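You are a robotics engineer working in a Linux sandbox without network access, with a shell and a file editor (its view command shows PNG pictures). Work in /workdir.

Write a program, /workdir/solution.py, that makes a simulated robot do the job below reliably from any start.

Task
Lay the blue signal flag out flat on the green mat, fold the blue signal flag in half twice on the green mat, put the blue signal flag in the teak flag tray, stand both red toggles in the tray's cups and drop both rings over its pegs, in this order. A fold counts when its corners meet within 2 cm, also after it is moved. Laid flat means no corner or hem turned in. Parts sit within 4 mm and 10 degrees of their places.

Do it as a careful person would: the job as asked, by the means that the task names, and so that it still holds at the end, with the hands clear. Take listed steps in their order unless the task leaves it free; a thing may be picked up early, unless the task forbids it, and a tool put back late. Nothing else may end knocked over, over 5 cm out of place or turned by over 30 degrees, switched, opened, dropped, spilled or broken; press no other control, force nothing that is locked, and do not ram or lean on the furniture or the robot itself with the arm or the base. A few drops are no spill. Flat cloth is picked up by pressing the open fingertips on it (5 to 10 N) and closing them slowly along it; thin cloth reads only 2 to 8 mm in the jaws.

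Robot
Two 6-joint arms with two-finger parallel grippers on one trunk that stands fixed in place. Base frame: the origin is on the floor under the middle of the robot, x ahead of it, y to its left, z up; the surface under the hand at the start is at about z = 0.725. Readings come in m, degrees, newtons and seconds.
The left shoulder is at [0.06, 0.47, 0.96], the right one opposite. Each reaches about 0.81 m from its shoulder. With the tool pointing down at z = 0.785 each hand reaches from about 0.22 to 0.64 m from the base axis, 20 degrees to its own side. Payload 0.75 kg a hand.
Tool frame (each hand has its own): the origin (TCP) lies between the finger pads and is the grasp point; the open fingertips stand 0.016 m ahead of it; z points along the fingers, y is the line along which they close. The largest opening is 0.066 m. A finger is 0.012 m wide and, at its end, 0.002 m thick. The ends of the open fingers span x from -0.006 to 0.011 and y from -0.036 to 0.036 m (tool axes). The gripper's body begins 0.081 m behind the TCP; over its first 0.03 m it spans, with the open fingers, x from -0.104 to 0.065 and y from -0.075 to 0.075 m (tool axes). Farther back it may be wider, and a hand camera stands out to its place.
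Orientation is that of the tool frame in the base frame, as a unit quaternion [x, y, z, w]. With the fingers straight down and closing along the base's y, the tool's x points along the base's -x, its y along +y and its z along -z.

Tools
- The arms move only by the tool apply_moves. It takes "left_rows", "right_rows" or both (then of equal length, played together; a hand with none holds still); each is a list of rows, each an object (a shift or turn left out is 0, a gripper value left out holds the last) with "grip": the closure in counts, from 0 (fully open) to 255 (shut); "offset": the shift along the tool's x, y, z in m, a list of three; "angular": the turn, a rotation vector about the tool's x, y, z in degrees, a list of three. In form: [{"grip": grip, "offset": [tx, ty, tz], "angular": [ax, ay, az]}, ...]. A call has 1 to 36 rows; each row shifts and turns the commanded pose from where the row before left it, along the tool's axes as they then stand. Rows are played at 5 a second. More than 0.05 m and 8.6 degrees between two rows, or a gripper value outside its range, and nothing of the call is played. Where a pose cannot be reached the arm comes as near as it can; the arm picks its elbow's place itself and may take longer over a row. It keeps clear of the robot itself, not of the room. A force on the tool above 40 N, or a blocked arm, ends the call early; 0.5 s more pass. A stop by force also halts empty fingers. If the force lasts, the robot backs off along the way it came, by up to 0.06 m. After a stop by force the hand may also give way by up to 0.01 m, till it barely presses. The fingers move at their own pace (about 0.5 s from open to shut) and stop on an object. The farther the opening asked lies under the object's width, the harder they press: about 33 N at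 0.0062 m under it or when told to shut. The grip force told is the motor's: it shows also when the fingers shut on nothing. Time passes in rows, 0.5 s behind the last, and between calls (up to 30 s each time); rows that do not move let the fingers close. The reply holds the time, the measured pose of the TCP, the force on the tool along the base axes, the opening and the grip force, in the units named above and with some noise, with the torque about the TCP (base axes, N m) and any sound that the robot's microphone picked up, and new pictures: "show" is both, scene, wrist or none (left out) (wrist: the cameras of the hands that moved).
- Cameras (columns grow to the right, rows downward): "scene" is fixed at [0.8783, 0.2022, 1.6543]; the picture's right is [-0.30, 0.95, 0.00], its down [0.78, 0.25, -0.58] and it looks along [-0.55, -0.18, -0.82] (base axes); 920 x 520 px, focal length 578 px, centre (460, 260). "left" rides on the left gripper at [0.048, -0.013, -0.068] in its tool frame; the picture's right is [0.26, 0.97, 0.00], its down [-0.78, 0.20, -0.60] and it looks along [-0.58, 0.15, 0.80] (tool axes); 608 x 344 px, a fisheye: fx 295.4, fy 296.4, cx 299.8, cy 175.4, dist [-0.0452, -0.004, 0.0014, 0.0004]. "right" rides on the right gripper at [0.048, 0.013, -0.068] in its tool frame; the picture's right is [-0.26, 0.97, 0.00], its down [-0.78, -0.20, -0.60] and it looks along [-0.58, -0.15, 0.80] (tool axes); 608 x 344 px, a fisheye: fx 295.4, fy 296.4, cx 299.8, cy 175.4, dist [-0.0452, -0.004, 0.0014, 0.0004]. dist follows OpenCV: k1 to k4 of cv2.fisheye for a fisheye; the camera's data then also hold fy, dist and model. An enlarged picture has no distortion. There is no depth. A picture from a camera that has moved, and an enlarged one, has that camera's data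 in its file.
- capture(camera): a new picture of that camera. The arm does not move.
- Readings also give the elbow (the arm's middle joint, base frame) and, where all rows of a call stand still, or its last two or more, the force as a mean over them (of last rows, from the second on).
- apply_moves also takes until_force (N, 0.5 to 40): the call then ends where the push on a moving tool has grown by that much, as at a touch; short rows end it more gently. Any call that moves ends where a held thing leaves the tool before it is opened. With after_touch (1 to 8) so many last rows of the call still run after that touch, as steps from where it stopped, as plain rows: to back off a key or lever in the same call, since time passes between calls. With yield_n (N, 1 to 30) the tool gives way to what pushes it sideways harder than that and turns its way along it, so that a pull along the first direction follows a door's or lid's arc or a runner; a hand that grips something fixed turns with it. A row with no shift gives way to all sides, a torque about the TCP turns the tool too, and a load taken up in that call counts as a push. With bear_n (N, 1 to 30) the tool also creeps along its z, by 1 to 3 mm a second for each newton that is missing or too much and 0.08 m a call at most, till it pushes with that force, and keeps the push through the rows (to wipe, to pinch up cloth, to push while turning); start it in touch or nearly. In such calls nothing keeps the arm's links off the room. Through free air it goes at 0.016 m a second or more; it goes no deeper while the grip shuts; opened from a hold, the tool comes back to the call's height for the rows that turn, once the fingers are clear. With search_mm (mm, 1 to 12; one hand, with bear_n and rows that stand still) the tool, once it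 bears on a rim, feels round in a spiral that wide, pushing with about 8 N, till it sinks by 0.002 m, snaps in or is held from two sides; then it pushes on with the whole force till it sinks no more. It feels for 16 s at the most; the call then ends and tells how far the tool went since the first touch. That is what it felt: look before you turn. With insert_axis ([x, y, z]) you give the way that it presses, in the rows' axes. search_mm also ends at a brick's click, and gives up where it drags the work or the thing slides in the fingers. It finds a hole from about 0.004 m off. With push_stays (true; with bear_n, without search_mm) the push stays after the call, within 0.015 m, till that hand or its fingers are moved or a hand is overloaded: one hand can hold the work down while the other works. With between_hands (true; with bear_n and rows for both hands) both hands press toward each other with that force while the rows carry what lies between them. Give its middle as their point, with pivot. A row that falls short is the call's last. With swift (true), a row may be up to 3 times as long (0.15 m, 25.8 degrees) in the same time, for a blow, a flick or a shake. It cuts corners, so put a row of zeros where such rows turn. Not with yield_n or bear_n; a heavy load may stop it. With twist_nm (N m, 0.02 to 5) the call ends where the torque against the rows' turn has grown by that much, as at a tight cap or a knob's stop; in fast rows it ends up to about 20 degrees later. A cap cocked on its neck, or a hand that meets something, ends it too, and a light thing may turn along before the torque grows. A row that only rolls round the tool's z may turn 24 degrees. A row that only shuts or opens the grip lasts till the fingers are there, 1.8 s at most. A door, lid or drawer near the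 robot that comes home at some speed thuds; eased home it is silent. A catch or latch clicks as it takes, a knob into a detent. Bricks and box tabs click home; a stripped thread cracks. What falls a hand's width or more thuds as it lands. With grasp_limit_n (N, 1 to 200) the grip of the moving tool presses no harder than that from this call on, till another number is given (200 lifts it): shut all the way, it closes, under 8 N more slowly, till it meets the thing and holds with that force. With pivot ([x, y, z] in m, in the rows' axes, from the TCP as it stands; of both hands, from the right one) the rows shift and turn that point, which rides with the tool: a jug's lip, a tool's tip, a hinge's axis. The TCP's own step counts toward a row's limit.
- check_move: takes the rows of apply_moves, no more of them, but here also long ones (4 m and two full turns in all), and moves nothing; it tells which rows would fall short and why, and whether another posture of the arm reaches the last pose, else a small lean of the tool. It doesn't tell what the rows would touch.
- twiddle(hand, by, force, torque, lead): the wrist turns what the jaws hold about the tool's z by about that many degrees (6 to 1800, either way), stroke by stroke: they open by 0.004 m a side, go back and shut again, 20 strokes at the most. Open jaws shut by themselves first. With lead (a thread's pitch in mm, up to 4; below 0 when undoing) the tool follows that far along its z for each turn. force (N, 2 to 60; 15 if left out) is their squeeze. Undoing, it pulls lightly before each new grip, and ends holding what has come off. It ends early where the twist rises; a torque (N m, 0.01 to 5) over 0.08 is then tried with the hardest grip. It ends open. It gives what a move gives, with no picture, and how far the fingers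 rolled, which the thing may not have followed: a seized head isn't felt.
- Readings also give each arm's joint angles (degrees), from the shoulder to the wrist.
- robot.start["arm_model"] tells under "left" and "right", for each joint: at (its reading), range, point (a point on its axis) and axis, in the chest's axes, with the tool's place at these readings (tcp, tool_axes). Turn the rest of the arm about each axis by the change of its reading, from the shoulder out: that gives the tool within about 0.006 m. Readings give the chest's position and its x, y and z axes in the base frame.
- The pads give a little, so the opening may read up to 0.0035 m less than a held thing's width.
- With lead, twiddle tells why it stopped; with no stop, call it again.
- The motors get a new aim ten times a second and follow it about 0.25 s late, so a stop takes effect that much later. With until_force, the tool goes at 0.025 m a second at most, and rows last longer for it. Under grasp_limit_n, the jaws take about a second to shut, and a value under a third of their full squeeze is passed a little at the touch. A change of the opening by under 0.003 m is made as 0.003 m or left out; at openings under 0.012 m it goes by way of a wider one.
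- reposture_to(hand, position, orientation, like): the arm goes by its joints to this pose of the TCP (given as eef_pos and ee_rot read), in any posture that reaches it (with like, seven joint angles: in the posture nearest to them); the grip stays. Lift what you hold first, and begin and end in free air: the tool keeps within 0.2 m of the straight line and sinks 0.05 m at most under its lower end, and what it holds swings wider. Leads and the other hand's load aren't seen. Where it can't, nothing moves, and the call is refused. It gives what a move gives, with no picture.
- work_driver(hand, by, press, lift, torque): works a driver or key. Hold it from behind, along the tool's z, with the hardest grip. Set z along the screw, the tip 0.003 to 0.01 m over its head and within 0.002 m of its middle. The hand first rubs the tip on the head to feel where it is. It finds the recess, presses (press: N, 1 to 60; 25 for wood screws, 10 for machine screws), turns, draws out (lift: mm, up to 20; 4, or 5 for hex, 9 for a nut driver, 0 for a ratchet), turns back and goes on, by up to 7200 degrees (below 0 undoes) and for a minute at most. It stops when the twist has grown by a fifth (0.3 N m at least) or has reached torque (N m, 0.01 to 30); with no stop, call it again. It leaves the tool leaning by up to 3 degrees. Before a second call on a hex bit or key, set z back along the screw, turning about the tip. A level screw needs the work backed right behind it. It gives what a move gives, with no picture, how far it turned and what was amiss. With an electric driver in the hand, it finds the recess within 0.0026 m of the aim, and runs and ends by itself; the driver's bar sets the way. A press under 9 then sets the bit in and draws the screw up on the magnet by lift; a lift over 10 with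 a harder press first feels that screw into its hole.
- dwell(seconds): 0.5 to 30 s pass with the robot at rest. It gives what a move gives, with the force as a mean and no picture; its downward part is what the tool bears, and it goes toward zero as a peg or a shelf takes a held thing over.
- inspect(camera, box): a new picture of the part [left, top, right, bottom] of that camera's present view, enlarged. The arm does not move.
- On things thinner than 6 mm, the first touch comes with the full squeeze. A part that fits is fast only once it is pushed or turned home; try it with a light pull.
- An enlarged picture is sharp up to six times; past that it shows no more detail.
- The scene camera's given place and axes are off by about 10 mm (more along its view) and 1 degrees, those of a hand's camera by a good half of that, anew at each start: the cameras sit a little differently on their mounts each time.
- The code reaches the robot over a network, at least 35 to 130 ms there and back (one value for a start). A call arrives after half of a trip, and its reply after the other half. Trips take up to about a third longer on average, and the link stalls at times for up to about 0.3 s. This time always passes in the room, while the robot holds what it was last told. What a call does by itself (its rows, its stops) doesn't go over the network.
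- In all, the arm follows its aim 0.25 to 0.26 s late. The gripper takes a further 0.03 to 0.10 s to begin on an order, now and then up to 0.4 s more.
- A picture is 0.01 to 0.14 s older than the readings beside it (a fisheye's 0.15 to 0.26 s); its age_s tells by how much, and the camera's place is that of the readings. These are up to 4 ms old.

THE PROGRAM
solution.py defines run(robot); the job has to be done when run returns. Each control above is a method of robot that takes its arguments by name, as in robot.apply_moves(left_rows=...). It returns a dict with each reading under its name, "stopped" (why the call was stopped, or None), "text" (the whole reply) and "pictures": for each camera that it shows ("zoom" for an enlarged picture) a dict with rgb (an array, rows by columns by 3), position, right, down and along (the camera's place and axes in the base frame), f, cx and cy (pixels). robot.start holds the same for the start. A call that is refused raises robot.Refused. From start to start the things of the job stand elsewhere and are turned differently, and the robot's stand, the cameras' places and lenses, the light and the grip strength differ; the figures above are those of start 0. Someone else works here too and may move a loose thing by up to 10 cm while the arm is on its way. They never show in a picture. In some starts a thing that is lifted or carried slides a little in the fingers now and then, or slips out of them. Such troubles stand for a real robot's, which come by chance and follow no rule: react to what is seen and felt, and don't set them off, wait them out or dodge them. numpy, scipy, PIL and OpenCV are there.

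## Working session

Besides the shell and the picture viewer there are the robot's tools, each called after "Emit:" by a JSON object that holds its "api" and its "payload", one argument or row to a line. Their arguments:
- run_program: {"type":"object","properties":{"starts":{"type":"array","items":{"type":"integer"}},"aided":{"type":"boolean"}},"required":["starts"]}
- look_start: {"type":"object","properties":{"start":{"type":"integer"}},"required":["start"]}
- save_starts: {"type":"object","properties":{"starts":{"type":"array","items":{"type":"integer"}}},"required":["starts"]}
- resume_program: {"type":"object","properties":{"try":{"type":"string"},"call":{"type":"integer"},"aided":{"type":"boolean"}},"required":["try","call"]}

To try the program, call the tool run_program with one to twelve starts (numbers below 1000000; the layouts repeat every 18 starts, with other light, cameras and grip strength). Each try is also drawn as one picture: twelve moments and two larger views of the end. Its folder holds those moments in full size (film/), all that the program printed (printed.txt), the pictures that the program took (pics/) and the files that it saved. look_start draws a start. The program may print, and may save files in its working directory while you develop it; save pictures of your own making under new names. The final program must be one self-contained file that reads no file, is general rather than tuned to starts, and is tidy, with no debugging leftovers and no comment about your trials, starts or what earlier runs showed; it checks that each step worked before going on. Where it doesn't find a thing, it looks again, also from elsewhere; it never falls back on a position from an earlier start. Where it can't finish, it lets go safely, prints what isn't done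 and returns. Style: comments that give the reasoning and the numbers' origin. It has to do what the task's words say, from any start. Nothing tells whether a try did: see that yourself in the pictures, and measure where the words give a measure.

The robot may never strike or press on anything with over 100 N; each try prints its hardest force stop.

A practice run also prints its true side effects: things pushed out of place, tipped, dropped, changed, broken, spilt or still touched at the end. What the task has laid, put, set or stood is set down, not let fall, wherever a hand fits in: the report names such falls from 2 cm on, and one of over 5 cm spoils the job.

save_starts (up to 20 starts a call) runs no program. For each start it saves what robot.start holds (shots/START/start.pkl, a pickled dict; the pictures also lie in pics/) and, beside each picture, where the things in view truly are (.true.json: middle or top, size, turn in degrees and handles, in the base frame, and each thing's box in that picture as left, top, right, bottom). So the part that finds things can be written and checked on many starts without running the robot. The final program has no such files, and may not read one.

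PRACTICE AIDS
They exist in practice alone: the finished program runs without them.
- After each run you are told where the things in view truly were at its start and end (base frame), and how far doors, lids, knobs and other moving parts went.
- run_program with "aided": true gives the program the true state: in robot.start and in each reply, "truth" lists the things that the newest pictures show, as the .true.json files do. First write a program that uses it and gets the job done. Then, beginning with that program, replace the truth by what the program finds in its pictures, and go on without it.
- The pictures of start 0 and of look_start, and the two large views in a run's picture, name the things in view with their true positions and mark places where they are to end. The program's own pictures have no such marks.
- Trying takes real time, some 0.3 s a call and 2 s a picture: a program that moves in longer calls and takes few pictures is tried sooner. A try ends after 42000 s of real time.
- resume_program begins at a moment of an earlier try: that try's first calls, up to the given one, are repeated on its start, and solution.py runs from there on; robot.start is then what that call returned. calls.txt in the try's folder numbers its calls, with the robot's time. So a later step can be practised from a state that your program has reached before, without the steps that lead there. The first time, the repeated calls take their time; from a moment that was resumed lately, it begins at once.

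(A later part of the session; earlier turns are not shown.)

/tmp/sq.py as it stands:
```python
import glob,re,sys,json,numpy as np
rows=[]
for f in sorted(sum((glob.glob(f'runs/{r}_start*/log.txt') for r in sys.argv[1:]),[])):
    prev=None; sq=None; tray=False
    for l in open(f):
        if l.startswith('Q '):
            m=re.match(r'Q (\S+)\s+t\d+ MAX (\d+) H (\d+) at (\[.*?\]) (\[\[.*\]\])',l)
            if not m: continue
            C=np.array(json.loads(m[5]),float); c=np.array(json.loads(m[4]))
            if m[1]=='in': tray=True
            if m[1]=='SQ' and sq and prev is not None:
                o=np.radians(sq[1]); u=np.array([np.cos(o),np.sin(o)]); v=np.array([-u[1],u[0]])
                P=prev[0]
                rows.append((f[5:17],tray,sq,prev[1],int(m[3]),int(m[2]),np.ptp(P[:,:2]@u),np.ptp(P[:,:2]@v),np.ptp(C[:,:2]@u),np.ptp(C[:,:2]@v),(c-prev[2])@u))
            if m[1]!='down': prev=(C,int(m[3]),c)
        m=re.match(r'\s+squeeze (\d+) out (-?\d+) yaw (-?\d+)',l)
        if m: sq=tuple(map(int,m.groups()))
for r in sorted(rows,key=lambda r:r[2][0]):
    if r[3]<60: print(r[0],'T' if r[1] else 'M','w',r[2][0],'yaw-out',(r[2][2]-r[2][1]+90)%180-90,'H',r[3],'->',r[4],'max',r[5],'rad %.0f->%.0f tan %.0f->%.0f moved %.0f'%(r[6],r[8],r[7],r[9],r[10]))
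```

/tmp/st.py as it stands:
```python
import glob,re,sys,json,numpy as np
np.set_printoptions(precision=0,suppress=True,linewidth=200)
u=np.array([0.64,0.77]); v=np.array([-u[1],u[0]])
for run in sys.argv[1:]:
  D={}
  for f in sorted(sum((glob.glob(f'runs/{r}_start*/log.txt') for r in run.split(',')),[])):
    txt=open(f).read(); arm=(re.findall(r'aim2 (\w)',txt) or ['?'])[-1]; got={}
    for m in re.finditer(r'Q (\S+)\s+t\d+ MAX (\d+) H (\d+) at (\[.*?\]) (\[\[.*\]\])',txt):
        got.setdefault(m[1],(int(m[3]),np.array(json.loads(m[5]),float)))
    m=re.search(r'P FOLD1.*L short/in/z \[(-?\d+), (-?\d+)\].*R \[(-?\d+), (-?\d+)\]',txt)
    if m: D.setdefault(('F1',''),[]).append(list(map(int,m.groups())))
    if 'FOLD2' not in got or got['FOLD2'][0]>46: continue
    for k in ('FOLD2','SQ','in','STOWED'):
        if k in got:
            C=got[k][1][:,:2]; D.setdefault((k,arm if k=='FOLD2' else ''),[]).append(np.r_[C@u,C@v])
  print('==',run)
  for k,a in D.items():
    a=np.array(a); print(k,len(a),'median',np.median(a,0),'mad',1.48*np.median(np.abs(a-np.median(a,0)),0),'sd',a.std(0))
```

```bash
cd /workdir; for s in 252 253 254 255 256 257 258 259 260 261 262 263; do echo "== $s"; grep -E '^(P FOLD1|K |Q (FOLD2|SQ|scooped|in|STOWED|END))|   tips|squeeze|GIVE|TROUBLE|Trace' runs/058_start$s/log.txt | grep -v '^Q STOWED' | cut -c1-190; done
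```

```text
== 252
P FOLD1   t87 L short/in/z [-4, 9] [3, 12] R [3, -3] [0, 0] at [445, 173] [450, -206] 0.47 0.744
K r t107 w 2.1 off -2.8 zero -0.2 at [389, -18, -1] true -2.8 C [[52,157,3],[56,-156,0],[53,-161,0],[51,149,15]] top 0.758
Q FOLD2   t114 MAX 32 H 31 at [416,4] [[9,1,5],[-16,8,6],[-3,2,0],[10,-10,13]] top 0.76 w65.8 w14.7 
   tips W [[8, -1], [13, -7]] B [[-16, 7]] spread 32 near off [3, -31] true [[9, 1], [-16, 8], [-3, 2], [10, -10]]
   squeeze 38 out 42 yaw 64 lean 10
Q SQ      t135 MAX 6 H 4 at [423,19] [[0,3,4],[-2,-1,2],[-1,-1,0],[2,-1,0]] top 0.762 w65.8 w11.7 
   tips W [[-2, 0]] B [] spread 0 near off [2, -4] true [[0, 3], [-2, -1], [-1, -1], [2, -1]]
Q scooped t155 MAX 8 H 6 at [422,3] [[2,4,5],[-3,-1,2],[-2,0,0],[3,-2,0]] top 0.766 w65.8 w2.1 
Q in      t161 MAX 7 H 6 at [445,-379] [[1,3,12],[-2,-3,9],[-3,0,9],[4,-1,8]] top 0.78 w65.8 w2.1 
   tips W [[5, -2]] B [[1, -4]] spread 4 near off [15, -25] true [[0, 3], [-2, -3], [-2, 0], [4, -1]]
Q END     t414 MAX 7 H 6 at [435,-286] [[0,3,12],[-2,-3,9],[-2,0,7],[4,-1,8]] top 0.774 w41.9 w65.8 
== 253
P FOLD1   t86 L short/in/z [14, 9] [2, 14] R [14, -1] [0, 0] at [460, 159] [456, -219] 0.48 0.743
K r t108 w 1.8 off -1.9 zero 0.1 at [395, -34, 1] true -1.0 C [[61,157,3],[65,-155,0],[52,-155,0],[46,149,14]] top 0.751
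K r t111 w 64.7 off 4.1 zero 0.1 at [391, -39, 3] true 5.8 C [[60,169,2],[71,-152,0],[58,-154,0],[44,161,15]] top 0.755
K r t128 w 2.2 off -0.4 zero 0.1 at [389, -34, 1] true 3.2 C [[60,125,3],[81,-109,0],[70,-115,0],[43,113,27]] top 0.77
Q FOLD2   t135 MAX 20 H 19 at [430,-28] [[6,5,7],[3,1,3],[3,-4,1],[-12,-1,13]] top 0.764 w66.0 w25.0 
   tips W [[6, 4]] B [] spread 0 near off [1, -24] true [[6, 5], [3, 1], [3, -4], [-12, -1]]
   squeeze 26 out 42 yaw 60 lean 10
Q SQ      t152 MAX 17 H 10 at [438,-20] [[3,4,1],[1,2,2],[1,-3,1],[-3,-4,15]] top 0.764 w66.0 w12.2 
   tips W [[1, 1]] B [] spread 0 near off [-2, 8] true [[3, 4], [1, 2], [1, -3], [-3, -4]]
Q scooped t173 MAX 11 H 10 at [440,-31] [[4,5,9],[0,1,8],[0,-4,5],[-3,-2,12]] top 0.769 w66.0 w2.2 
Q in      t179 MAX 16 H 12 at [566,-406] [[4,6,10],[-1,1,10],[0,-3,9],[-4,-3,20]] top 0.779 w66.0 w2.2 
   tips W [[5, 2]] B [] spread 0 near off [5, -23] true [[5, 5], [0, 0], [0, -4], [-5, -1]]
Q END     t520 MAX 14 H 11 at [569,-331] [[4,5,11],[0,0,11],[0,-4,10],[-4,-1,20]] top 0.773 w41.6 w65.7 
== 254
P FOLD1   t85 L short/in/z [3, 8] [3, 13] R [1, -1] [0, 0] at [451, 220] [455, -157] 0.47 0.745
K l t105 w 1.9 off -7.3 zero -1.7 at [390, 33, 2] true -14.2 C [[91,131,2],[68,-154,0],[68,-155,0],[84,121,19]] top 0.75
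K l t108 w 65.0 off -2.4 zero -1.7 at [386, 38, 5] true -9.8 C [[95,140,3],[72,-158,0],[72,-159,0],[84,137,17]] top 0.749
K l t122 w 2.2 off 2.5 zero -1.7 at [383, 38, 2] true -5.6 C [[92,105,6],[70,-111,0],[68,-117,0],[78,100,16]] top 0.764
Q FOLD2   t129 MAX 24 H 18 at [447,72] [[12,0,2],[-7,2,1],[-5,3,1],[-1,-6,22]] top 0.763 w25.0 w65.8 
   tips W [[10, 3]] B [] spread 0 near off [-2, -27] true [[12, 0], [-7, 2], [-5, 3], [-1, -6]]
   squeeze 26 out 42 yaw 60 lean 26
Q SQ      t148 MAX 16 H 11 at [456,82] [[7,2,0],[-4,-1,1],[-3,0,0],[0,-1,14]] top 0.765 w25.0 w12.0 
   tips W [[7, 4]] B [] spread 0 near off [1, 5] true [[7, 2], [-4, -1], [-3, 0], [0, -1]]
Q scooped t170 MAX 16 H 15 at [456,70] [[8,2,3],[-7,-1,3],[-2,-1,3],[0,-2,16]] top 0.758 w65.9 w2.1 
Q in      t177 MAX 17 H 16 at [540,-405] [[9,-1,7],[-5,-3,8],[-5,6,8],[0,-3,21]] top 0.768 w65.9 w2.1 
   tips W [[7, 3], [9, 0]] B [] spread 3 near off [-2, -25] true [[10, 0], [-5, -3], [-5, 5], [1, 0]]
Q END     t411 MAX 17 H 15 at [542,-268] [[9,-1,6],[-5,-4,7],[-5,5,7],[0,-1,20]] top 0.77 w41.8 w65.9 
== 255
P FOLD1   t83 L short/in/z [-7, 11] [2, 15] R [-3, -1] [0, 1] at [441, 160] [442, -219] 0.43 0.75
K r t102 w 2.1 off -3.7 zero -0.6 at [386, -29, 1] true -6.0 C [[58,147,2],[59,-153,0],[64,-153,1],[65,134,16]] top 0.765
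Q FOLD2   t109 MAX 32 H 31 at [444,-22] [[7,-1,4],[-17,11,4],[2,-2,2],[7,-9,12]] top 0.771 w65.9 w14.9 
   tips W [[7, 0], [12, -5]] B [[-17, 12]] spread 33 near off [-3, -31] true [[7, -1], [-17, 11], [2, -2], [8, -9]]
   squeeze 39 out 42 yaw 59 lean 10
Q SQ      t128 MAX 10 H 10 at [454,-6] [[0,5,2],[-3,4,0],[0,-6,2],[4,-2,2]] top 0.77 w65.9 w12.2 
   tips W [[-1, 3], [3, -1]] B [] spread 7 near off [-1, -2] true [[0, 5], [-3, 4], [0, -6], [4, -2]]
Q scooped t149 MAX 13 H 12 at [448,-15] [[-2,5,3],[-4,4,0],[1,-7,5],[4,-2,3]] top 0.767 w65.9 w2.1 
Q in      t154 MAX 13 H 13 at [467,-422] [[1,6,9],[-4,1,6],[1,-7,9],[3,1,11]] top 0.777 w65.9 w2.1 
   tips W [[-1, 4], [4, 2]] B [] spread 5 near off [-1, -24] true [[0, 6], [-4, 1], [0, -7], [3, 1]]
Q END     t472 MAX 13 H 13 at [443,-401] [[0,6,9],[-3,1,6],[0,-7,10],[4,0,10]] top 0.774 w42.4 w65.9 
== 256
P FOLD1   t79 L short/in/z [-5, 15] [4, 17] R [9, -6] [0, 0] at [447, 162] [451, -217] 0.44 0.746
K r t98 w 1.8 off 2.9 zero -0.4 at [394, -34, 1] true 2.1 C [[57,162,2],[54,-146,0],[47,-153,0],[61,145,17]] top 0.757
K r t106 w 64.7 off 2.2 zero -0.4 at [390, -39, 2] true 2.0 C [[61,163,2],[57,-147,0],[51,-154,0],[65,147,16]] top 0.759
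K r t121 w 2.2 off -6.6 zero -0.4 at [393, -35, 1] true -18.4 C [[83,94,12],[45,-120,0],[39,-128,2],[80,80,19]] top 0.768
Q FOLD2   t129 MAX 55 H 52 at [427,-51] [[21,-4,13],[-23,14,3],[-17,8,1],[19,-17,21]] top 0.768 w66.0 w25.1 
   tips W [[27, 0], [29, -11]] B [[-23, 12]] spread 57 near off [10, -39] true [[21, -4], [-23, 14], [-17, 8], [19, -17]]
   squeeze 63 out 42 yaw 66 lean 10
Q SQ      t147 MAX 31 H 27 at [452,-46] [[10,3,15],[-6,10,2],[-6,3,1],[2,-16,17]] top 0.766 w66.0 w11.7 
   tips W [[-36, 73], [17, 4]] B [] spread 87 near off [-3, 13] true [[10, 3], [-6, 11], [-6, 3], [2, -16]]
Q scooped t168 MAX 38 H 31 at [457,-63] [[14,0,10],[-6,13,1],[-6,6,1],[-3,-18,22]] top 0.759 w66.0 w2.2 
Q in      t173 MAX 46 H 43 at [510,-426] [[11,-4,22],[-4,6,12],[-4,20,12],[-2,-23,28]] top 0.767 w66.0 w2.2 
   tips W [[-29, 75]] B [[-86, 85], [-5, 22]] spread 102 near off [-51, 61] true [[12, -4], [-5, 7], [-5, 21], [-2, -23]]
   squeeze 66 out 45 yaw 52 lean 10
Q SQ      t195 MAX 43 H 41 at [514,-377] [[12,1,19],[-8,4,8],[-10,16,7],[8,-21,19]] top 0.764 w66.0 w11.7 
   tips W [[-8, 44], [19, 3]] B [[-40, 38]] spread 69 near off [-29, 22] true [[12, 1], [-8, 4], [-10, 16], [8, -21]]
   WOULD GIVE UP 32
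Q END     t438 MAX 47 H 46 at [519,-285] [[12,0,18],[-9,6,8],[-12,18,8],[8,-23,20]] top 0.763 w41.8 w65.6 
== 257
P FOLD1   t83 L short/in/z [-2, 11] [3, 14] R [4, -4] [0, 0] at [443, 162] [444, -218] 0.45 0.744
K r t104 w 1.9 off 3.7 zero 0.1 at [382, -33, 1] true 0.7 C [[62,161,4],[41,-152,0],[39,-157,0],[64,149,15]] top 0.762
K r t108 w 64.8 off 3.0 zero 0.1 at [379, -36, 3] true 0.8 C [[65,162,2],[43,-153,0],[40,-158,0],[66,151,14]] top 0.76
K r t130 w 2.2 off -10.3 zero 0.1 at [384, -31, 1] true -20.9 C [[82,87,7],[55,-117,0],[52,-129,0],[79,74,17]] top 0.773
Q FOLD2   t138 MAX 26 H 25 at [432,-40] [[8,-3,8],[-11,8,11],[-4,7,11],[6,-11,16]] top 0.776 w65.5 w25.2 
   tips W [[9, -3], [11, -7]] B [[-2, 9]] spread 21 near off [-1, -34] true [[8, -3], [-11, 8], [-4, 7], [6, -11]]
   squeeze 29 out 42 yaw 53 lean 10
Q SQ      t155 MAX 12 H 12 at [443,-31] [[4,2,12],[-5,2,8],[-3,1,7],[5,-5,10]] top 0.775 w65.5 w12.6 
   tips W [[5, 2], [3, -7]] B [] spread 9 near off [0, -2] true [[4, 2], [-5, 2], [-3, 1], [5, -5]]
Q scooped t175 MAX 25 H 21 at [445,-52] [[5,3,20],[-4,6,8],[-3,5,7],[2,-14,22]] top 0.774 w65.5 w2.2 
Q in      t180 MAX 37 H 35 at [481,-420] [[7,2,20],[-5,5,15],[-9,12,14],[6,-20,26]] top 0.787 w65.5 w2.2 
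   tips W [[11, 5], [8, -8]] B [[-8, 8], [-12, -89], [-13, -94]] spread 102 near off [-5, -30] true [[7, 2], [-4, 1], [-8, 8], [6, -10]]
   squeeze 66 out 46 yaw -3 lean 10
Q SQ      t204 MAX 20 H 20 at [499,-427] [[7,-2,12],[-6,0,11],[-9,7,14],[8,-5,11]] top 0.769 w65.5 w11.8 
   tips W [[6, -5]] B [[-8, 6], [-7, -2], [-2, -18], [-12, -34]] spread 41 near off [-10, -12] true [[7, -2], [-6, 0], [-9, 7], [7, -5]]
   squeeze 47 out 46 yaw -5 lean 10
Q SQ      t223 MAX 16 H 16 at [510,-421] [[8,3,6],[-5,-3,6],[-8,2,7],[7,-1,7]] top 0.768 w65.5 w11.8 
   tips W [[4, -3]] B [[-10, 0], [-1, -11], [-9, -18]] spread 20 near off [-8, -6] true [[8, 3], [-5, -3], [-8, 2], [7, -1]]
   squeeze 26 out 46 yaw 40 lean 10
Q SQ      t238 MAX 18 H 17 at [515,-413] [[7,5,11],[-8,-4,7],[-7,-3,6],[7,4,11]] top 0.762 w65.5 w11.5 
   tips W [[7, 2]] B [[-5, -35]] spread 39 near off [-4, -6] true [[7, 5], [-8, -4], [-7, -3], [7, 4]]
Q END     t476 MAX 19 H 18 at [514,-291] [[7,4,9],[-9,-5,7],[-6,-4,6],[7,4,12]] top 0.762 w41.8 w65.9 
== 258
P FOLD1   t84 L short/in/z [4, 9] [3, 13] R [7, -2] [0, 0] at [446, 164] [448, -215] 0.45 0.744
K r t104 w 1.9 off -5.4 zero 0.4 at [383, -31, 0] true -7.6 C [[79,140,3],[78,-149,0],[71,-152,0],[73,130,15]] top 0.756
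K r t107 w 64.8 off -3.0 zero 0.4 at [380, -34, 4] true -4.9 C [[83,145,3],[82,-148,0],[75,-152,0],[76,136,13]] top 0.757
K r t121 w 2.2 off 1.6 zero 0.4 at [383, -37, 0] true -9.4 C [[87,106,3],[68,-115,0],[63,-121,0],[79,91,16]] top 0.767
Q FOLD2   t127 MAX 28 H 25 at [446,-49] [[8,3,7],[1,-2,3],[-9,11,4],[0,-12,18]] top 0.761 w66.0 w25.2 
   tips W [[9, 3]] B [[-9, 9]] spread 19 near off [-5, -31] true [[8, 3], [1, -2], [-9, 11], [0, -12]]
   squeeze 26 out 42 yaw 60 lean 10
Q SQ      t145 MAX 19 H 18 at [451,-45] [[7,1,5],[-2,-2,1],[-6,8,3],[0,-8,8]] top 0.762 w66.0 w12.2 
   tips W [[8, 0]] B [[-6, 7]] spread 15 near off [2, 10] true [[7, 1], [-2, -2], [-6, 8], [0, -8]]
   squeeze 26 out 42 yaw 64 lean 10
Q SQ      t159 MAX 29 H 28 at [453,-42] [[4,6,1],[-6,1,1],[-4,9,0],[5,-17,8]] top 0.763 w66.0 w12.0 
   tips W [[3, 3]] B [[-4, 7]] spread 8 near off [7, 7] true [[4, 6], [-6, 1], [-4, 9], [5, -17]]
Q scooped t178 MAX 36 H 34 at [461,-62] [[6,8,3],[-4,2,0],[-2,12,3],[1,-22,14]] top 0.766 w66.0 w2.2 
Q in      t184 MAX 50 H 47 at [503,-464] [[9,2,15],[-2,4,6],[-3,21,9],[-3,-26,25]] top 0.778 w66.0 w2.2 
   tips W [[4, -1]] B [[-7, 16]] spread 21 near off [-7, -46] true [[8, 2], [-3, 3], [-4, 19], [-1, -23]]
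   squeeze 27 out 24 yaw 32 lean 10
Q SQ      t203 MAX 47 H 47 at [514,-458] [[10,10,9],[-2,5,8],[-8,16,8],[1,-30,6]] top 0.775 w66.0 w12.2 
   tips W [[5, 7]] B [[-12, 13]] spread 18 near off [-2, 8] true [[10, 10], [-2, 5], [-8, 16], [1, -30]]
   squeeze 26 out 24 yaw 70 lean 10
Q SQ      t219 MAX 44 H 44 at [523,-450] [[0,13,9],[0,2,7],[-10,13,7],[10,-26,7]] top 0.775 w66.0 w12.5 
   tips W [[-3, 9]] B [[-4, -1]] spread 10 near off [-4, 6] true [[0, 13], [0, 2], [-10, 13], [10, -26]]
Q END     t504 MAX 44 H 44 at [533,-341] [[1,12,11],[2,0,7],[-11,13,7],[9,-26,7]] top 0.775 w42.0 w65.8 
== 259
P FOLD1   t90 L short/in/z [-4, 8] [3, 13] R [-1, -3] [0, 0] at [446, 210] [448, -168] 0.46 0.738
K l t116 w 2.2 off -2.7 zero -1.3 at [389, 20, 0] true -2.1 C [[59,151,3],[66,-150,0],[71,-152,0],[62,141,15]] top 0.758
Q FOLD2   t123 MAX 44 H 44 at [422,96] [[-8,12,5],[-14,5,1],[24,-18,1],[-3,2,12]] top 0.762 w14.8 w65.9 
   tips W [[-7, 12]] B [[25, -17]] spread 43 near off [17, -25] true [[-8, 12], [-14, 5], [24, -18], [-3, 2]]
   squeeze 66 out 42 yaw -128 lean 10
Q SQ      t148 MAX 17 H 17 at [432,119] [[-1,-1,15],[-9,1,1],[9,1,1],[1,-1,15]] top 0.762 w11.8 w65.9 
   tips W [[-2, 1], [0, -10]] B [[9, 2]] spread 15 near off [10, -3] true [[-1, -1], [-9, 1], [9, 1], [1, -1]]
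   squeeze 26 out 42 yaw -170 lean 10
Q SQ      t163 MAX 19 H 19 at [448,128] [[1,6,6],[-10,-7,1],[9,-4,1],[1,5,6]] top 0.762 w11.8 w65.9 
   tips W [[1, 5]] B [[9, -3]] spread 11 near off [-9, -7] true [[1, 6], [-10, -7], [9, -4], [1, 5]]
Q scooped t184 MAX 21 H 21 at [440,118] [[2,7,5],[-11,-7,1],[10,-6,1],[-1,7,4]] top 0.768 w65.9 w2.2 
Q in      t190 MAX 26 H 26 at [491,-315] [[-2,7,16],[-9,-12,9],[14,0,7],[-4,4,15]] top 0.767 w65.9 w2.2 
   tips W [[-8, 3]] B [[8, -5]] spread 18 near off [4, -9] true [[-1, 7], [-8, -11], [15, 0], [-4, 4]]
   squeeze 26 out 61 yaw 65 lean 10
Q SQ      t212 MAX 23 H 23 at [501,-306] [[7,3,11],[-8,-13,7],[9,3,7],[-8,6,10]] top 0.771 w65.9 w11.8 
   tips W [[-12, -4], [-7, -5]] B [] spread 5 near off [-5, -1] true [[7, 3], [-8, -13], [9, 3], [-8, 6]]
Q END     t456 MAX 22 H 22 at [493,-151] [[7,3,11],[-8,-12,7],[8,3,7],[-9,6,11]] top 0.771 w41.8 w65.9 
== 260
P FOLD1   t83 L short/in/z [6, 6] [2, 15] R [7, -3] [0, 0] at [461, 156] [458, -219] 0.49 0.742
K r t104 w 1.9 off -6.2 zero 0.0 at [400, -31, 1] true -11.6 C [[80,137,6],[62,-154,0],[55,-157,0],[73,129,18]] top 0.763
K r t106 w 65.3 off 5.5 zero 0.0 at [397, -36, 4] true 2.8 C [[75,158,3],[66,-148,0],[59,-152,0],[66,152,15]] top 0.762
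K r t121 w 2.3 off -2.6 zero 0.0 at [403, -33, 1] true -5.7 C [[75,119,2],[58,-122,0],[53,-124,0],[66,103,12]] top 0.766
Q FOLD2   t128 MAX 22 H 21 at [434,-37] [[4,8,7],[-5,5,3],[7,-12,1],[-7,0,13]] top 0.761 w65.9 w25.2 
   tips W [[7, 8]] B [[8, -14]] spread 22 near off [3, -15] true [[4, 8], [-5, 5], [7, -12], [-7, 0]]
   squeeze 42 out 42 yaw 29 lean 10
Q SQ      t146 MAX 32 H 19 at [437,-26] [[0,-1,28],[-2,9,3],[11,-4,2],[-8,-3,28]] top 0.76 w65.9 w11.5 
   tips W [[10, 8]] B [[9, -8]] spread 16 near off [7, -2] true [[2, 3], [-4, 6], [10, -6], [-8, -2]]
   squeeze 26 out 42 yaw -1 lean 10
Q SQ      t162 MAX 30 H 19 at [447,-16] [[0,3,4],[-3,2,1],[11,-3,1],[-8,-1,24]] top 0.763 w65.9 w11.8 
   tips W [[1, 7], [6, 1]] B [] spread 8 near off [9, 0] true [[0, 3], [-3, 2], [11, -3], [-8, -1]]
Q scooped t183 MAX 36 H 22 at [452,-37] [[1,4,10],[-3,-2,0],[9,-8,0],[-8,6,29]] top 0.76 w65.9 w2.1 
Q in      t189 MAX 38 H 25 at [517,-455] [[-1,8,15],[-2,1,7],[11,-12,6],[-9,4,35]] top 0.769 w65.9 w2.1 
   tips W [[4, 17]] B [[8, -14]] spread 31 near off [-2, 5] true [[0, 8], [-1, 0], [11, -15], [-8, 7]]
   squeeze 37 out 32 yaw 6 lean 10
Q SQ      t211 MAX 24 H 22 at [533,-442] [[2,2,7],[-3,-5,7],[10,-5,7],[-9,7,15]] top 0.767 w65.9 w12.4 
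   tips W [[4, 8]] B [[3, 1], [7, -4]] spread 12 near off [2, 0] true [[2, 2], [-3, -5], [10, -5], [-9, 7]]
Q END     t443 MAX 22 H 21 at [540,-331] [[3,2,7],[-2,-6,9],[10,-2,7],[-9,7,15]] top 0.766 w42.0 w65.5 
== 261
P FOLD1   t83 L short/in/z [-8, 12] [3, 12] R [0, -6] [0, 0] at [446, 223] [452, -156] 0.48 0.738
K l t105 w 2.4 off -2.5 zero -0.6 at [391, 26, 2] true 2.5 C [[40,160,3],[66,-143,0],[66,-150,0],[49,145,12]] top 0.764
Q FOLD2   t112 MAX 27 H 26 at [423,106] [[-9,7,7],[-1,2,3],[15,-4,1],[-3,-4,14]] top 0.764 w15.0 w66.0 
   tips W [[-9, 6]] B [[0, 2], [16, -3]] spread 26 near off [6, -11] true [[-9, 7], [-1, 2], [15, -4], [-3, -4]]
   squeeze 51 out 42 yaw -114 lean 10
Q SQ      t135 MAX 12 H 6 at [431,132] [[-1,0,12],[-2,0,2],[3,1,2],[-2,-2,13]] top 0.765 w12.3 w66.0 
   tips W [[-2, -1]] B [[-55, 6], [5, 2]] spread 60 near off [2, -7] true [[-1, 0], [-2, 0], [3, 1], [-2, -2]]
Q scooped t157 MAX 11 H 5 at [416,131] [[0,1,11],[-2,-1,2],[2,3,2],[0,-3,12]] top 0.775 w66.0 w2.5 
Q in      t163 MAX 19 H 15 at [473,-320] [[0,0,15],[-5,1,8],[-1,6,8],[5,-8,20]] top 0.775 w66.0 w2.3 
   tips W [[1, 4], [8, -3]] B [] spread 10 near off [19, -28] true [[0, 1], [-5, 1], [-1, 6], [5, -8]]
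Q END     t424 MAX 18 H 14 at [467,-230] [[0,1,15],[-5,1,8],[0,5,8],[6,-7,20]] top 0.774 w41.5 w66.0 
== 262
P FOLD1   t81 L short/in/z [6, 14] [3, 16] R [-2, -19] [0, 0] at [448, 156] [437, -208] 0.46 0.744
K r t118 w 2.0 off -6.8 zero 1.2 at [389, -44, 1] true -2.4 C [[61,147,3],[46,-132,0],[45,-158,0],[52,134,18]] top 0.757
K r t120 w 64.7 off -2.8 zero 1.2 at [383, -50, 4] true 1.5 C [[69,150,3],[53,-129,0],[52,-155,0],[57,139,16]] top 0.757
K r t135 w 2.5 off 1.3 zero 1.2 at [383, -56, 1] true 15.4 C [[64,121,2],[65,-73,0],[72,-100,0],[50,112,15]] top 0.764
Q FOLD2   t142 MAX 42 H 41 at [423,-47] [[9,15,4],[-5,-24,1],[3,-3,1],[-7,11,15]] top 0.765 w65.8 w25.3 
   tips W [[8, 14]] B [] spread 0 near off [0, -12] true [[9, 15], [-5, -24], [3, -3], [-7, 11]]
   squeeze 26 out 42 yaw 60 lean 10
Q SQ      t160 MAX 39 H 39 at [430,-38] [[9,12,2],[-8,-23,5],[0,-3,0],[-2,14,1]] top 0.764 w65.8 w12.3 
   tips W [[7, 11]] B [] spread 0 near off [0, 17] true [[9, 12], [-8, -23], [0, -3], [-2, 14]]
Q scooped t180 MAX 41 H 40 at [433,-42] [[9,14,1],[-7,-23,7],[1,-4,0],[-2,14,1]] top 0.764 w65.8 w2.2 
Q in      t186 MAX 43 H 43 at [467,-409] [[7,15,7],[-5,-26,11],[3,-3,6],[-4,15,7]] top 0.773 w65.8 w2.2 
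   tips W [[4, 13]] B [[0, -5]] spread 19 near off [-6, -2] true [[7, 15], [-5, -26], [3, -3], [-5, 14]]
Q END     t441 MAX 43 H 43 at [440,-398] [[7,15,7],[-6,-26,12],[3,-4,6],[-4,15,7]] top 0.773 w42.6 w65.7 
== 263
P FOLD1   t79 L short/in/z [-4, 6] [3, 15] R [-1, 1] [0, 0] at [442, 220] [447, -159] 0.47 0.742
K l t98 w 2.1 off 0.3 zero -1.3 at [389, 30, -2] true -1.9 C [[60,156,3],[67,-158,0],[69,-157,0],[63,150,15]] top 0.753
Q FOLD2   t105 MAX 23 H 22 at [441,98] [[-6,4,6],[-2,5,5],[13,-8,1],[-5,-2,12]] top 0.76 w14.8 w65.8 
   tips W [[-7, 4]] B [[-2, 6], [13, -6]] spread 22 near off [4, -15] true [[-6, 4], [-2, 5], [13, -8], [-5, -2]]
   squeeze 47 out 42 yaw -118 lean 10
Q SQ      t130 MAX 12 H 4 at [449,120] [[-1,1,9],[1,2,3],[1,-1,0],[-2,-2,12]] top 0.76 w12.2 w65.8 
   tips W [[-2, 0]] B [] spread 0 near off [1, -6] true [[-1, 1], [1, 2], [1, -1], [-2, -2]]
Q scooped t150 MAX 12 H 5 at [445,112] [[-1,1,9],[2,0,4],[2,-1,0],[-3,-1,11]] top 0.761 w66.0 w2.1 
Q in      t156 MAX 16 H 10 at [500,-309] [[-4,0,19],[3,-1,15],[5,2,6],[-4,-2,19]] top 0.772 w66.0 w2.1 
   tips W [[-4, 3]] B [[1, 0]] spread 5 near off [-2, -8] true [[-3, 0], [4, -1], [5, 2], [-4, -2]]
Q END     t415 MAX 15 H 8 at [494,-247] [[-4,1,19],[3,-2,13],[4,2,6],[-4,-1,19]] top 0.77 w42.1 w66.0 
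```

```bash
cd /workdir; python3 /tmp/st.py 058 057 056 055 054; python3 /tmp/sq.py 058 057 056 055 054; ls runs | sed 's/_start.*//' | sort | uniq -c | tail -12
```

```text
== 058
('F1', '') 12 median [-3.  9.  2. -3.] mad [7. 3. 5. 3.] sd [6. 3. 5. 5.]
('FOLD2', 'r') 7 median [ 7. -1. -0. -4. -4.  7. -3. -8.] mad [ 2.  2.  1.  5.  4. 13.  9. 10.] sd [ 4.  8.  2.  4.  4. 11.  8. 10.]
('SQ', '') 11 median [ 4. -2. -1. -1.  0.  2. -2. -1.] mad [3. 4. 2. 3. 2. 2. 3. 2.] sd [4. 7. 3. 4. 2. 4. 5. 5.]
('in', '') 11 median [ 5. -2.  1. -3.  1.  2. -2. -2.] mad [ 3.  4.  5.  5.  5.  3. 10. 11.] sd [4. 7. 5. 8. 4. 5. 9. 9.]
('STOWED', '') 11 median [ 6. -4.  1. -0.  1.  0. -3. -1.] mad [5. 5. 5. 5. 4. 3. 6. 6.] sd [ 5.  7.  4.  6.  4.  5.  7. 10.]
('FOLD2', 'l') 4 median [  2.  -1.   2.  -5.   9.   6. -15.   1.] mad [ 4.  4.  2.  0.  5.  3. 12.  3.] sd [ 3.  3.  3.  2.  9.  4. 13.  3.]
== 057
('F1', '') 12 median [ 0.  8. -1. -1.] mad [6. 4. 4. 3.] sd [5. 3. 7. 5.]
('FOLD2', 'r') 2 median [  7. -12.   5.  -1.  -8.   9. -11.  10.] mad [ 2. 14.  6.  6. 18.  7. 17.  7.] sd [ 1.  9.  4.  4. 12.  5. 12.  5.]
('SQ', '') 3 median [  7. -10.   6.  -1.  -3.   2.  -3.   3.] mad [11. 11.  5.  4.  4.  1.  2.  0.] sd [7. 7. 7. 5. 3. 3. 4. 3.]
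('in', '') 3 median [  2. -11.  10.  -4.  -6.   5.  -2.   4.] mad [ 5. 10.  0.  1.  9.  9.  4.  2.] sd [8. 6. 6. 4. 7. 8. 4. 4.]
('STOWED', '') 3 median [  4. -11.   7.  -4.  -6.   2.  -4.  10.] mad [ 6. 10.  2.  0.  3.  6.  4.  4.] sd [7. 6. 5. 6. 6. 6. 4. 5.]
('FOLD2', 'l') 1 median [ 13. -12. -10.   8.  -1.   4.  -8.   5.] mad [0. 0. 0. 0. 0. 0. 0. 0.] sd [0. 0. 0. 0. 0. 0. 0. 0.]
== 056
== 055
== 054
('F1', '') 11 median [ 3.  4. -3.  3.] mad [6. 3. 1. 3.] sd [10.  3.  3.  2.]
('FOLD2', 'r') 5 median [ -1.   5.   2.  -7.   6.   8. -13.   4.] mad [ 5.  6.  3.  2.  5.  8. 13.  6.] sd [4. 5. 5. 5. 6. 5. 9. 6.]
('SQ', '') 7 median [ 0.  2.  0. -3.  0.  2. -6.  2.] mad [3. 4. 4. 3. 2. 4. 1. 6.] sd [4. 5. 4. 5. 2. 3. 3. 4.]
('in', '') 9 median [ 3.  0.  2. -4. -3.  4. -4.  4.] mad [4. 6. 5. 4. 3. 4. 5. 3.] sd [4. 7. 4. 6. 8. 6. 5. 5.]
('STOWED', '') 8 median [ 2.  1.  2. -3. -3.  3. -3.  4.] mad [5. 5. 4. 4. 2. 5. 5. 4.] sd [4. 6. 5. 6. 7. 6. 4. 4.]
('FOLD2', 'l') 4 median [ 7. -3. -4. -1. -9. 11. -4. -2.] mad [ 2.  4.  1.  2. 10.  1.  4.  5.] sd [2. 3. 1. 3. 8. 4. 5. 6.]
054_start235 M w 26 yaw-out -31 H 12 -> 15 max 15 rad 11->15 tan 11->14 moved 10
054_start235 M w 26 yaw-out -25 H 15 -> 14 max 15 rad 15->12 tan 14->9 moved 14
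054_start237 T w 26 yaw-out -13 H 17 -> 7 max 7 rad 5->2 tan 17->7 moved 8
054_start239 M w 26 yaw-out 23 H 18 -> 8 max 11 rad 15->7 tan 14->6 moved 14
054_start241 T w 26 yaw-out -41 H 17 -> 13 max 14 rad 14->13 tan 16->5 moved 7
054_start243 M w 26 yaw-out -5 H 16 -> 12 max 12 rad 3->5 tan 16->11 moved 22
054_start251 M w 26 yaw-out -25 H 39 -> 21 max 26 rad 31->21 tan 23->12 moved 13
057_start246 M w 26 yaw-out 18 H 52 -> 44 max 44 rad 52->44 tan 22->26 moved 10
057_start249 M w 26 yaw-out 18 H 47 -> 47 max 48 rad 35->46 tan 36->10 moved 15
058_start253 M w 26 yaw-out 18 H 19 -> 10 max 17 rad 17->10 tan 12->4 moved 11
058_start254 M w 26 yaw-out 18 H 18 -> 11 max 16 rad 14->10 tan 14->5 moved 13
058_start257 T w 26 yaw-out -6 H 16 -> 17 max 18 rad 13->17 tan 13->5 moved 9
058_start258 M w 26 yaw-out 18 H 25 -> 18 max 19 rad 16->11 tan 23->16 moved 6
058_start258 M w 26 yaw-out 22 H 18 -> 28 max 29 rad 11->15 tan 16->25 moved 3
058_start258 T w 26 yaw-out 46 H 47 -> 44 max 44 rad 24->9 tan 46->44 moved 11
058_start259 M w 26 yaw-out -32 H 17 -> 19 max 19 rad 13->17 tan 12->13 moved 18
058_start259 T w 26 yaw-out 4 H 25 -> 23 max 23 rad 21->22 tan 19->16 moved 13
058_start260 M w 26 yaw-out -43 H 19 -> 19 max 30 rad 13->13 tan 18->14 moved 14
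058_start262 M w 26 yaw-out 18 H 41 -> 39 max 39 rad 37->36 tan 27->23 moved 11
058_start258 T w 27 yaw-out 8 H 42 -> 47 max 47 rad 18->24 tan 40->46 moved 11
054_start243 T w 28 yaw-out -31 H 11 -> 7 max 9 rad 5->4 tan 11->7 moved 13
057_start251 T w 28 yaw-out 24 H 31 -> 28 max 28 rad 30->26 tan 21->11 moved 18
058_start257 M w 29 yaw-out 11 H 25 -> 12 max 12 rad 7->7 tan 25->12 moved 14
054_start241 M w 30 yaw-out 12 H 24 -> 13 max 13 rad 12->12 tan 23->11 moved 19
054_start243 T w 30 yaw-out -31 H 7 -> 9 max 12 rad 4->4 tan 7->10 moved 15
057_start245 M w 30 yaw-out 13 H 26 -> 27 max 27 rad 26->27 tan 16->21 moved 8
057_start251 M w 33 yaw-out 7 H 45 -> 31 max 31 rad 34->29 tan 29->11 moved 14
054_start243 T w 34 yaw-out -13 H 14 -> 11 max 12 rad 7->5 tan 14->11 moved 12
054_start237 M w 35 yaw-out 28 H 21 -> 10 max 10 rad 8->3 tan 21->10 moved 9
058_start260 T w 37 yaw-out -26 H 29 -> 22 max 24 rad 7->11 tan 29->20 moved 19
054_start248 M w 38 yaw-out 16 H 25 -> 24 max 25 rad 21->24 tan 25->9 moved 9
058_start252 M w 38 yaw-out 22 H 31 -> 4 max 6 rad 14->4 tan 31->4 moved 15
054_start244 M w 39 yaw-out 18 H 32 -> 15 max 16 rad 19->10 tan 28->11 moved 15
058_start255 M w 39 yaw-out 17 H 31 -> 10 max 10 rad 10->7 tan 31->9 moved 18
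054_start251 T w 41 yaw-out 11 H 33 -> 14 max 39 rad 6->13 tan 33->10 moved 19
058_start260 M w 42 yaw-out -13 H 21 -> 19 max 32 rad 14->13 tan 21->18 moved 10
054_start243 T w 44 yaw-out -16 H 18 -> 14 max 15 rad 4->7 tan 18->14 moved 22
054_start243 M w 46 yaw-out 25 H 31 -> 16 max 17 rad 8->3 tan 30->16 moved 20
058_start257 T w 47 yaw-out -51 H 20 -> 16 max 16 rad 8->13 tan 21->13 moved 12
058_start263 M w 47 yaw-out 20 H 22 -> 4 max 12 rad 9->5 tan 22->3 moved 21
054_start235 M w 49 yaw-out 5 H 37 -> 12 max 16 rad 12->11 tan 37->11 moved 20
057_start237 M w 50 yaw-out 4 H 39 -> 14 max 21 rad 13->14 tan 37->5 moved 12
058_start261 M w 51 yaw-out 24 H 26 -> 6 max 12 rad 13->6 tan 24->3 moved 23
054_start245 M w 52 yaw-out 7 H 51 -> 51 max 51 rad 11->11 tan 51->51 moved 0
054_start243 M w 55 yaw-out 2 H 16 -> 28 max 28 rad 7->5 tan 15->28 moved 31
054_start245 M w 59 yaw-out 16 H 51 -> 51 max 51 rad 10->10 tan 51->51 moved 0
058_start256 M w 63 yaw-out 24 H 52 -> 27 max 31 rad 21->19 tan 51->25 moved 22
054_start243 M w 66 yaw-out 11 H 12 -> 16 max 17 rad 5->9 tan 11->14 moved 27
058_start256 T w 66 yaw-out 7 H 44 -> 41 max 43 rad 29->18 tan 33->39 moved 37
058_start257 T w 66 yaw-out -49 H 22 -> 20 max 20 rad 9->8 tan 23->21 moved 4
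058_start259 M w 66 yaw-out 10 H 44 -> 17 max 17 rad 13->13 tan 44->12 moved 23
     12 047
      1 048
      1 049
      1 050
      1 051
     12 052
     12 053
     12 054
      1 055
      1 056
     12 057
     12 058
```

```bash
cd /workdir; for r in 052 053 054 055 056 057 058; do for d in runs/${r}_start*; do s=${d##*start}; echo "$r $s L$((s%18)) $(grep -m1 '^P FOLD1' $d/log.txt | sed 's/.*L short.in.z//; s/ at .*//' | tr -d ' ') $(grep -m1 '^K ' $d/log.txt | cut -c1-130) | $(grep -m1 '^Q FOLD2' $d/log.txt | cut -c15-28)"; done; done
```

```text
052 235 L1 [-29,45][7,1]R[-5,-6][9,4]  | MAX 151 H 150 
052 236 L2 [-25,28][9,0]R[-12,-7][9,3]  |  MAX 42 H 42 a
052 237 L3 [-11,-5][0,0]R[-5,-2][9,2]  | MAX 138 H 137 
052 239 L5 [-7,-3][1,0]R[-2,-7][11,3]  | MAX 28 H 28 at
052 241 L7 [-3,-2][1,0]R[-7,-9][9,3]  | MAX 28 H 28 at
052 243 L9 [-15,-4][0,0]R[1,1][10,2]  | MAX 143 H 142 
052 244 L10 [-4,-2][1,0]R[2,-4][9,3]  | MAX 20 H 20 at
052 245 L11 [-27,25][10,0]R[2,1][10,3]  | MAX 36 H 36 at
052 246 L12 [-9,-3][0,0]R[-1,-1][10,3]  | MAX 25 H 25 at
052 248 L14 [-3,-6][1,0]R[6,-2][14,3]  | MAX 37 H 37 at
052 249 L15 [-24,43][1,2]R[0,-7][13,3]  | MAX 44 H 44 at
052 251 L17 [-17,9][15,0]R[-9,-6][11,6]  |  MAX 36 H 36 a
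053 235 L1 [-40,32][0,1]R[-9,-3][8,3]  | 
053 236 L2 [-16,13][0,0]R[3,-5][12,4]  | 
053 237 L3 [-6,0][0,0]R[-2,-5][10,3]  | 
053 239 L5 [-21,17][0,0]R[-6,-6][10,3]  | 
053 241 L7 [-20,12][0,0]R[-2,-2][8,4]  | 
053 243 L9 [-10,3][3,3]R[-1,-3][11,6]  | 
053 244 L10 [0,1][1,0]R[-2,-6][9,5]  | 
053 245 L11 [-22,13][0,0]R[-1,-1][10,0]  | 
053 246 L12 [-14,-2][0,0]R[-8,-2][9,4]  | 
053 248 L14 [-20,15][0,0]R[0,-4][11,3]  | 
053 249 L15 [-5,1][1,0]R[-5,-5][9,4]  | 
053 251 L17 [1,2][0,0]R[1,-6][12,8]  | 
054 235 L1 [-1,6][3,11]R[-3,3][0,0]  |  MAX 37 H 37 a
054 236 L2 [-4,7][4,11]R[-3,0][0,1]  |  MAX 22 H 22 a
054 237 L3 [3,4][3,11]R[-6,2][0,0]  | MAX 21 H 21 at
054 239 L5 [2,7][3,16]R[2,3][0,1]  |  MAX 22 H 18 a
054 241 L7 [-3,5][3,14]R[-2,1][0,0]  |  MAX 25 H 24 a
054 243 L9 [-2,1][3,10]R[-2,1][0,0]  |  MAX 31 H 31 a
054 244 L10 [4,4][3,12]R[-3,3][0,1]  |  MAX 35 H 32 a
054 245 L11 [20,-1][3,13]R[4,5][0,1]  |  MAX 51 H 51 a
054 246 L12 [29,-4][6,12]R[-2,9][0,0]  |  MAX 33 H 32 a
054 248 L14 [5,3][3,11]R[-4,6][0,0]  |  MAX 27 H 25 a
054 249 L15   | 
054 251 L17 [5,3][2,11]R[-5,2][0,0]  |  MAX 64 H 63 a
055 235 L1   | 
056 236 L2   | 
057 235 L1 [5,7][3,11]R[-1,1][0,0] K r t100 w 2.0 off -8.6 zero -1.0 at [388, -36, 0] true -7.3 C [[60,144,3],[66,-156,0],[68,-155,0],[52,138,11]] top 0.758 |  MAX 70 H 69 a
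057 236 L2 [2,7][3,12]R[-1,0][0,1] K l t94 w 2.1 off -1.5 zero -0.7 at [388, 32, 2] true -5.6 C [[70,149,3],[52,-158,0],[54,-158,1],[65,144,12]] top 0.758 |  MAX 188 H 187
057 237 L3 [3,5][3,14]R[1,1][0,1] K r t78 w 2.5 off -6.4 zero -1.6 at [387, -31, 1] true -11.1 C [[74,140,2],[64,-158,0],[66,-156,0],[70,131,15]] top 0.769 |  MAX 40 H 39 a
057 239 L5 [-5,11][2,11]R[6,-6][0,0] K r t90 w 1.9 off 0.1 zero 0.7 at [390, -33, 0] true 0.2 C [[63,159,3],[56,-150,0],[51,-157,0],[64,149,12]] top 0.764 |  MAX 78 H 76 a
057 241 L7 [-7,13][2,12]R[-3,-3][0,0] K l t104 w 2.2 off -0.3 zero 0.7 at [383, 24, 0] true -1.7 C [[68,154,2],[60,-147,0],[63,-152,0],[69,140,12]] top 0.763 |  MAX 102 H 102
057 243 L9 [4,13][2,13]R[11,-3][1,0] K l t82 w 2.2 off 0.8 zero 0.8 at [395, 28, 1] true 3.6 C [[77,147,2],[83,-133,2],[74,-139,0],[67,138,12]] top 0.763 | 
057 244 L10 [-3,4][2,12]R[0,1][0,0] K r t84 w 2.2 off -5.8 zero -1.0 at [387, -35, 0] true -15.3 C [[82,134,2],[60,-159,0],[62,-158,0],[84,122,18]] top 0.756 |  MAX 102 H 102
057 245 L11 [5,4][3,12]R[-4,4][0,0] K l t78 w 2.2 off 3.7 zero 0.3 at [392, 27, -1] true 5.1 C [[64,156,3],[65,-147,0],[69,-143,0],[57,153,12]] top 0.757 |  MAX 26 H 26 a
057 246 L12 [-3,5][3,13]R[-4,1][0,0] K l t79 w 1.8 off 1.8 zero -1.3 at [390, 75, 0] true -1.9 C [[64,157,3],[50,-159,0],[56,-158,0],[64,153,12]] top 0.764 |  MAX 52 H 52 a
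057 248 L14 [6,9][3,13]R[7,-3][0,0] K r t97 w 1.6 off 1.7 zero -1.7 at [390, -72, 2] true 2.4 C [[53,164,2],[62,-153,0],[55,-155,0],[43,155,12]] top 0.761 |  MAX 144 H 144
057 249 L15 [-6,9][3,13]R[-3,-2][0,0] K r t78 w 1.8 off -4.7 zero -2.3 at [383, -27, 1] true -5.1 C [[55,148,2],[64,-153,0],[68,-155,0],[59,139,14]] top 0.76 |  MAX 47 H 47 a
057 251 L17 [-1,10][3,11]R[-16,-18][0,0] K r t80 w 2.0 off 3.8 zero 0.1 at [387, -35, 1] true 9.9 C [[71,154,3],[60,-122,0],[78,-141,0],[68,147,12]] top 0.768 |  MAX 45 H 45 a
058 252 L0 [-4,9][3,12]R[3,-3][0,0] K r t107 w 2.1 off -2.8 zero -0.2 at [389, -18, -1] true -2.8 C [[52,157,3],[56,-156,0],[53,-161,0],[51,149,15]] top 0.758 |  MAX 32 H 31 a
058 253 L1 [14,9][2,14]R[14,-1][0,0] K r t108 w 1.8 off -1.9 zero 0.1 at [395, -34, 1] true -1.0 C [[61,157,3],[65,-155,0],[52,-155,0],[46,149,14]] top 0.751 |  MAX 20 H 19 a
058 254 L2 [3,8][3,13]R[1,-1][0,0] K l t105 w 1.9 off -7.3 zero -1.7 at [390, 33, 2] true -14.2 C [[91,131,2],[68,-154,0],[68,-155,0],[84,121,19]] top 0.75 |  MAX 24 H 18 a
058 255 L3 [-7,11][2,15]R[-3,-1][0,1] K r t102 w 2.1 off -3.7 zero -0.6 at [386, -29, 1] true -6.0 C [[58,147,2],[59,-153,0],[64,-153,1],[65,134,16]] top 0.765 |  MAX 32 H 31 a
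058 256 L4 [-5,15][4,17]R[9,-6][0,0] K r t98 w 1.8 off 2.9 zero -0.4 at [394, -34, 1] true 2.1 C [[57,162,2],[54,-146,0],[47,-153,0],[61,145,17]] top 0.757 |  MAX 55 H 52 a
058 257 L5 [-2,11][3,14]R[4,-4][0,0] K r t104 w 1.9 off 3.7 zero 0.1 at [382, -33, 1] true 0.7 C [[62,161,4],[41,-152,0],[39,-157,0],[64,149,15]] top 0.762 |  MAX 26 H 25 a
058 258 L6 [4,9][3,13]R[7,-2][0,0] K r t104 w 1.9 off -5.4 zero 0.4 at [383, -31, 0] true -7.6 C [[79,140,3],[78,-149,0],[71,-152,0],[73,130,15]] top 0.756 |  MAX 28 H 25 a
058 259 L7 [-4,8][3,13]R[-1,-3][0,0] K l t116 w 2.2 off -2.7 zero -1.3 at [389, 20, 0] true -2.1 C [[59,151,3],[66,-150,0],[71,-152,0],[62,141,15]] top 0.758 |  MAX 44 H 44 a
058 260 L8 [6,6][2,15]R[7,-3][0,0] K r t104 w 1.9 off -6.2 zero 0.0 at [400, -31, 1] true -11.6 C [[80,137,6],[62,-154,0],[55,-157,0],[73,129,18]] top 0.763 |  MAX 22 H 21 a
058 261 L9 [-8,12][3,12]R[0,-6][0,0] K l t105 w 2.4 off -2.5 zero -0.6 at [391, 26, 2] true 2.5 C [[40,160,3],[66,-143,0],[66,-150,0],[49,145,12]] top 0.764 |  MAX 27 H 26 a
058 262 L10 [6,14][3,16]R[-2,-19][0,0] K r t118 w 2.0 off -6.8 zero 1.2 at [389, -44, 1] true -2.4 C [[61,147,3],[46,-132,0],[45,-158,0],[52,134,18]] top 0.757 |  MAX 42 H 41 a
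058 263 L11 [-4,6][3,15]R[-1,1][0,0] K l t98 w 2.1 off 0.3 zero -1.3 at [389, 30, -2] true -1.9 C [[60,156,3],[67,-158,0],[69,-157,0],[63,150,15]] top 0.753 |  MAX 23 H 22 a
```

```bash
cd /workdir; for s in 252 253 261 256; do echo "== $s"; awk '/^P FOLD1/{f=1} f{print} /^K /{if(f) exit}' runs/058_start$s/log.txt | cut -c1-200; done
```

```text
== 252
P FOLD1   t87 L short/in/z [-4, 9] [3, 12] R [3, -3] [0, 0] at [445, 173] [450, -206] 0.47 0.744
   aim2 r [-0.7  1.3 -0.6] -0.3 vs truth y 1 yaw 0.2
     stroke r -0.04 z-0.7 F15 w62.8 | 
     stroke r 0.08 z-0.6 F13 w50.6 | 
     stroke r -0.14 z-0.6 F14 w36.6 | 
     stroke r 0.08 z-0.6 F16 w23.9 | 
     stroke r -0.15 z-0.7 F15 w11.5 | 
     stroke r -0.15 z-0.6 F16 w2.5 | 
   grip r w2.1 20.3
K r t107 w 2.1 off -2.8 zero -0.2 at [389, -18, -1] true -2.8 C [[52,157,3],[56,-156,0],[53,-161,0],[51,149,15]] top 0.758
== 253
P FOLD1   t86 L short/in/z [14, 9] [2, 14] R [14, -1] [0, 0] at [460, 159] [456, -219] 0.48 0.743
   aim2 r [2.2 0.4 0.5] 0.3 vs truth y 0 yaw 0.7
     stroke r -0.40 z0.8 F14 w63.3 | 
     stroke r -0.06 z0.5 F14 w51.6 | 
     stroke r -0.06 z0.8 F15 w37.8 | 
     stroke r -0.29 z0.9 F14 w24.6 | 
     stroke r -0.06 z0.8 F15 w11.7 | 
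     stroke r -0.28 z0.5 F18 w1.6 | 
   grip r w1.8 20.2
K r t108 w 1.8 off -1.9 zero 0.1 at [395, -34, 1] true -1.0 C [[61,157,3],[65,-155,0],[52,-155,0],[46,149,14]] top 0.751
== 261
P FOLD1   t83 L short/in/z [-8, 12] [3, 12] R [0, -6] [0, 0] at [446, 223] [452, -156] 0.48 0.738
   aim2 l [-0.1 -1.6  2.2] -0.3 vs truth y -1 yaw -0.6
     stroke l -0.01 z2.2 F12 w63.3 | 
     stroke l 0.10 z2.2 F11 w50.3 | 
     stroke l -0.24 z2.2 F14 w37.8 | 
     stroke l 0.11 z2.5 F12 w23.8 | 
     stroke l -0.01 z2.1 F14 w11.1 | 
     stroke l -0.01 z2.1 F14 w2.6 | 
   grip l w2.4 4.9
K l t105 w 2.4 off -2.5 zero -0.6 at [391, 26, 2] true 2.5 C [[40,160,3],[66,-143,0],[66,-150,0],[49,145,12]] top 0.764
== 256
P FOLD1   t79 L short/in/z [-5, 15] [4, 17] R [9, -6] [0, 0] at [447, 162] [451, -217] 0.44 0.746
   aim2 r [ 3.6 -0.   0.7] 0.6 vs truth y -3 yaw 1.0
     stroke r 0.02 z0.7 F16 w62.7 | 
     stroke r -0.44 z0.7 F14 w50.8 | 
     stroke r -0.11 z0.7 F17 w37.2 | 
     stroke r -0.11 z0.7 F17 w25.3 | 
     stroke r -0.12 z0.7 F19 w12.1 | 
     stroke r -0.02 z0.7 F18 w3.5 | 
   grip r w1.8 19.7
K r t98 w 1.8 off 2.9 zero -0.4 at [394, -34, 1] true 2.1 C [[57,162,2],[54,-146,0],[47,-153,0],[61,145,17]] top 0.757
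```

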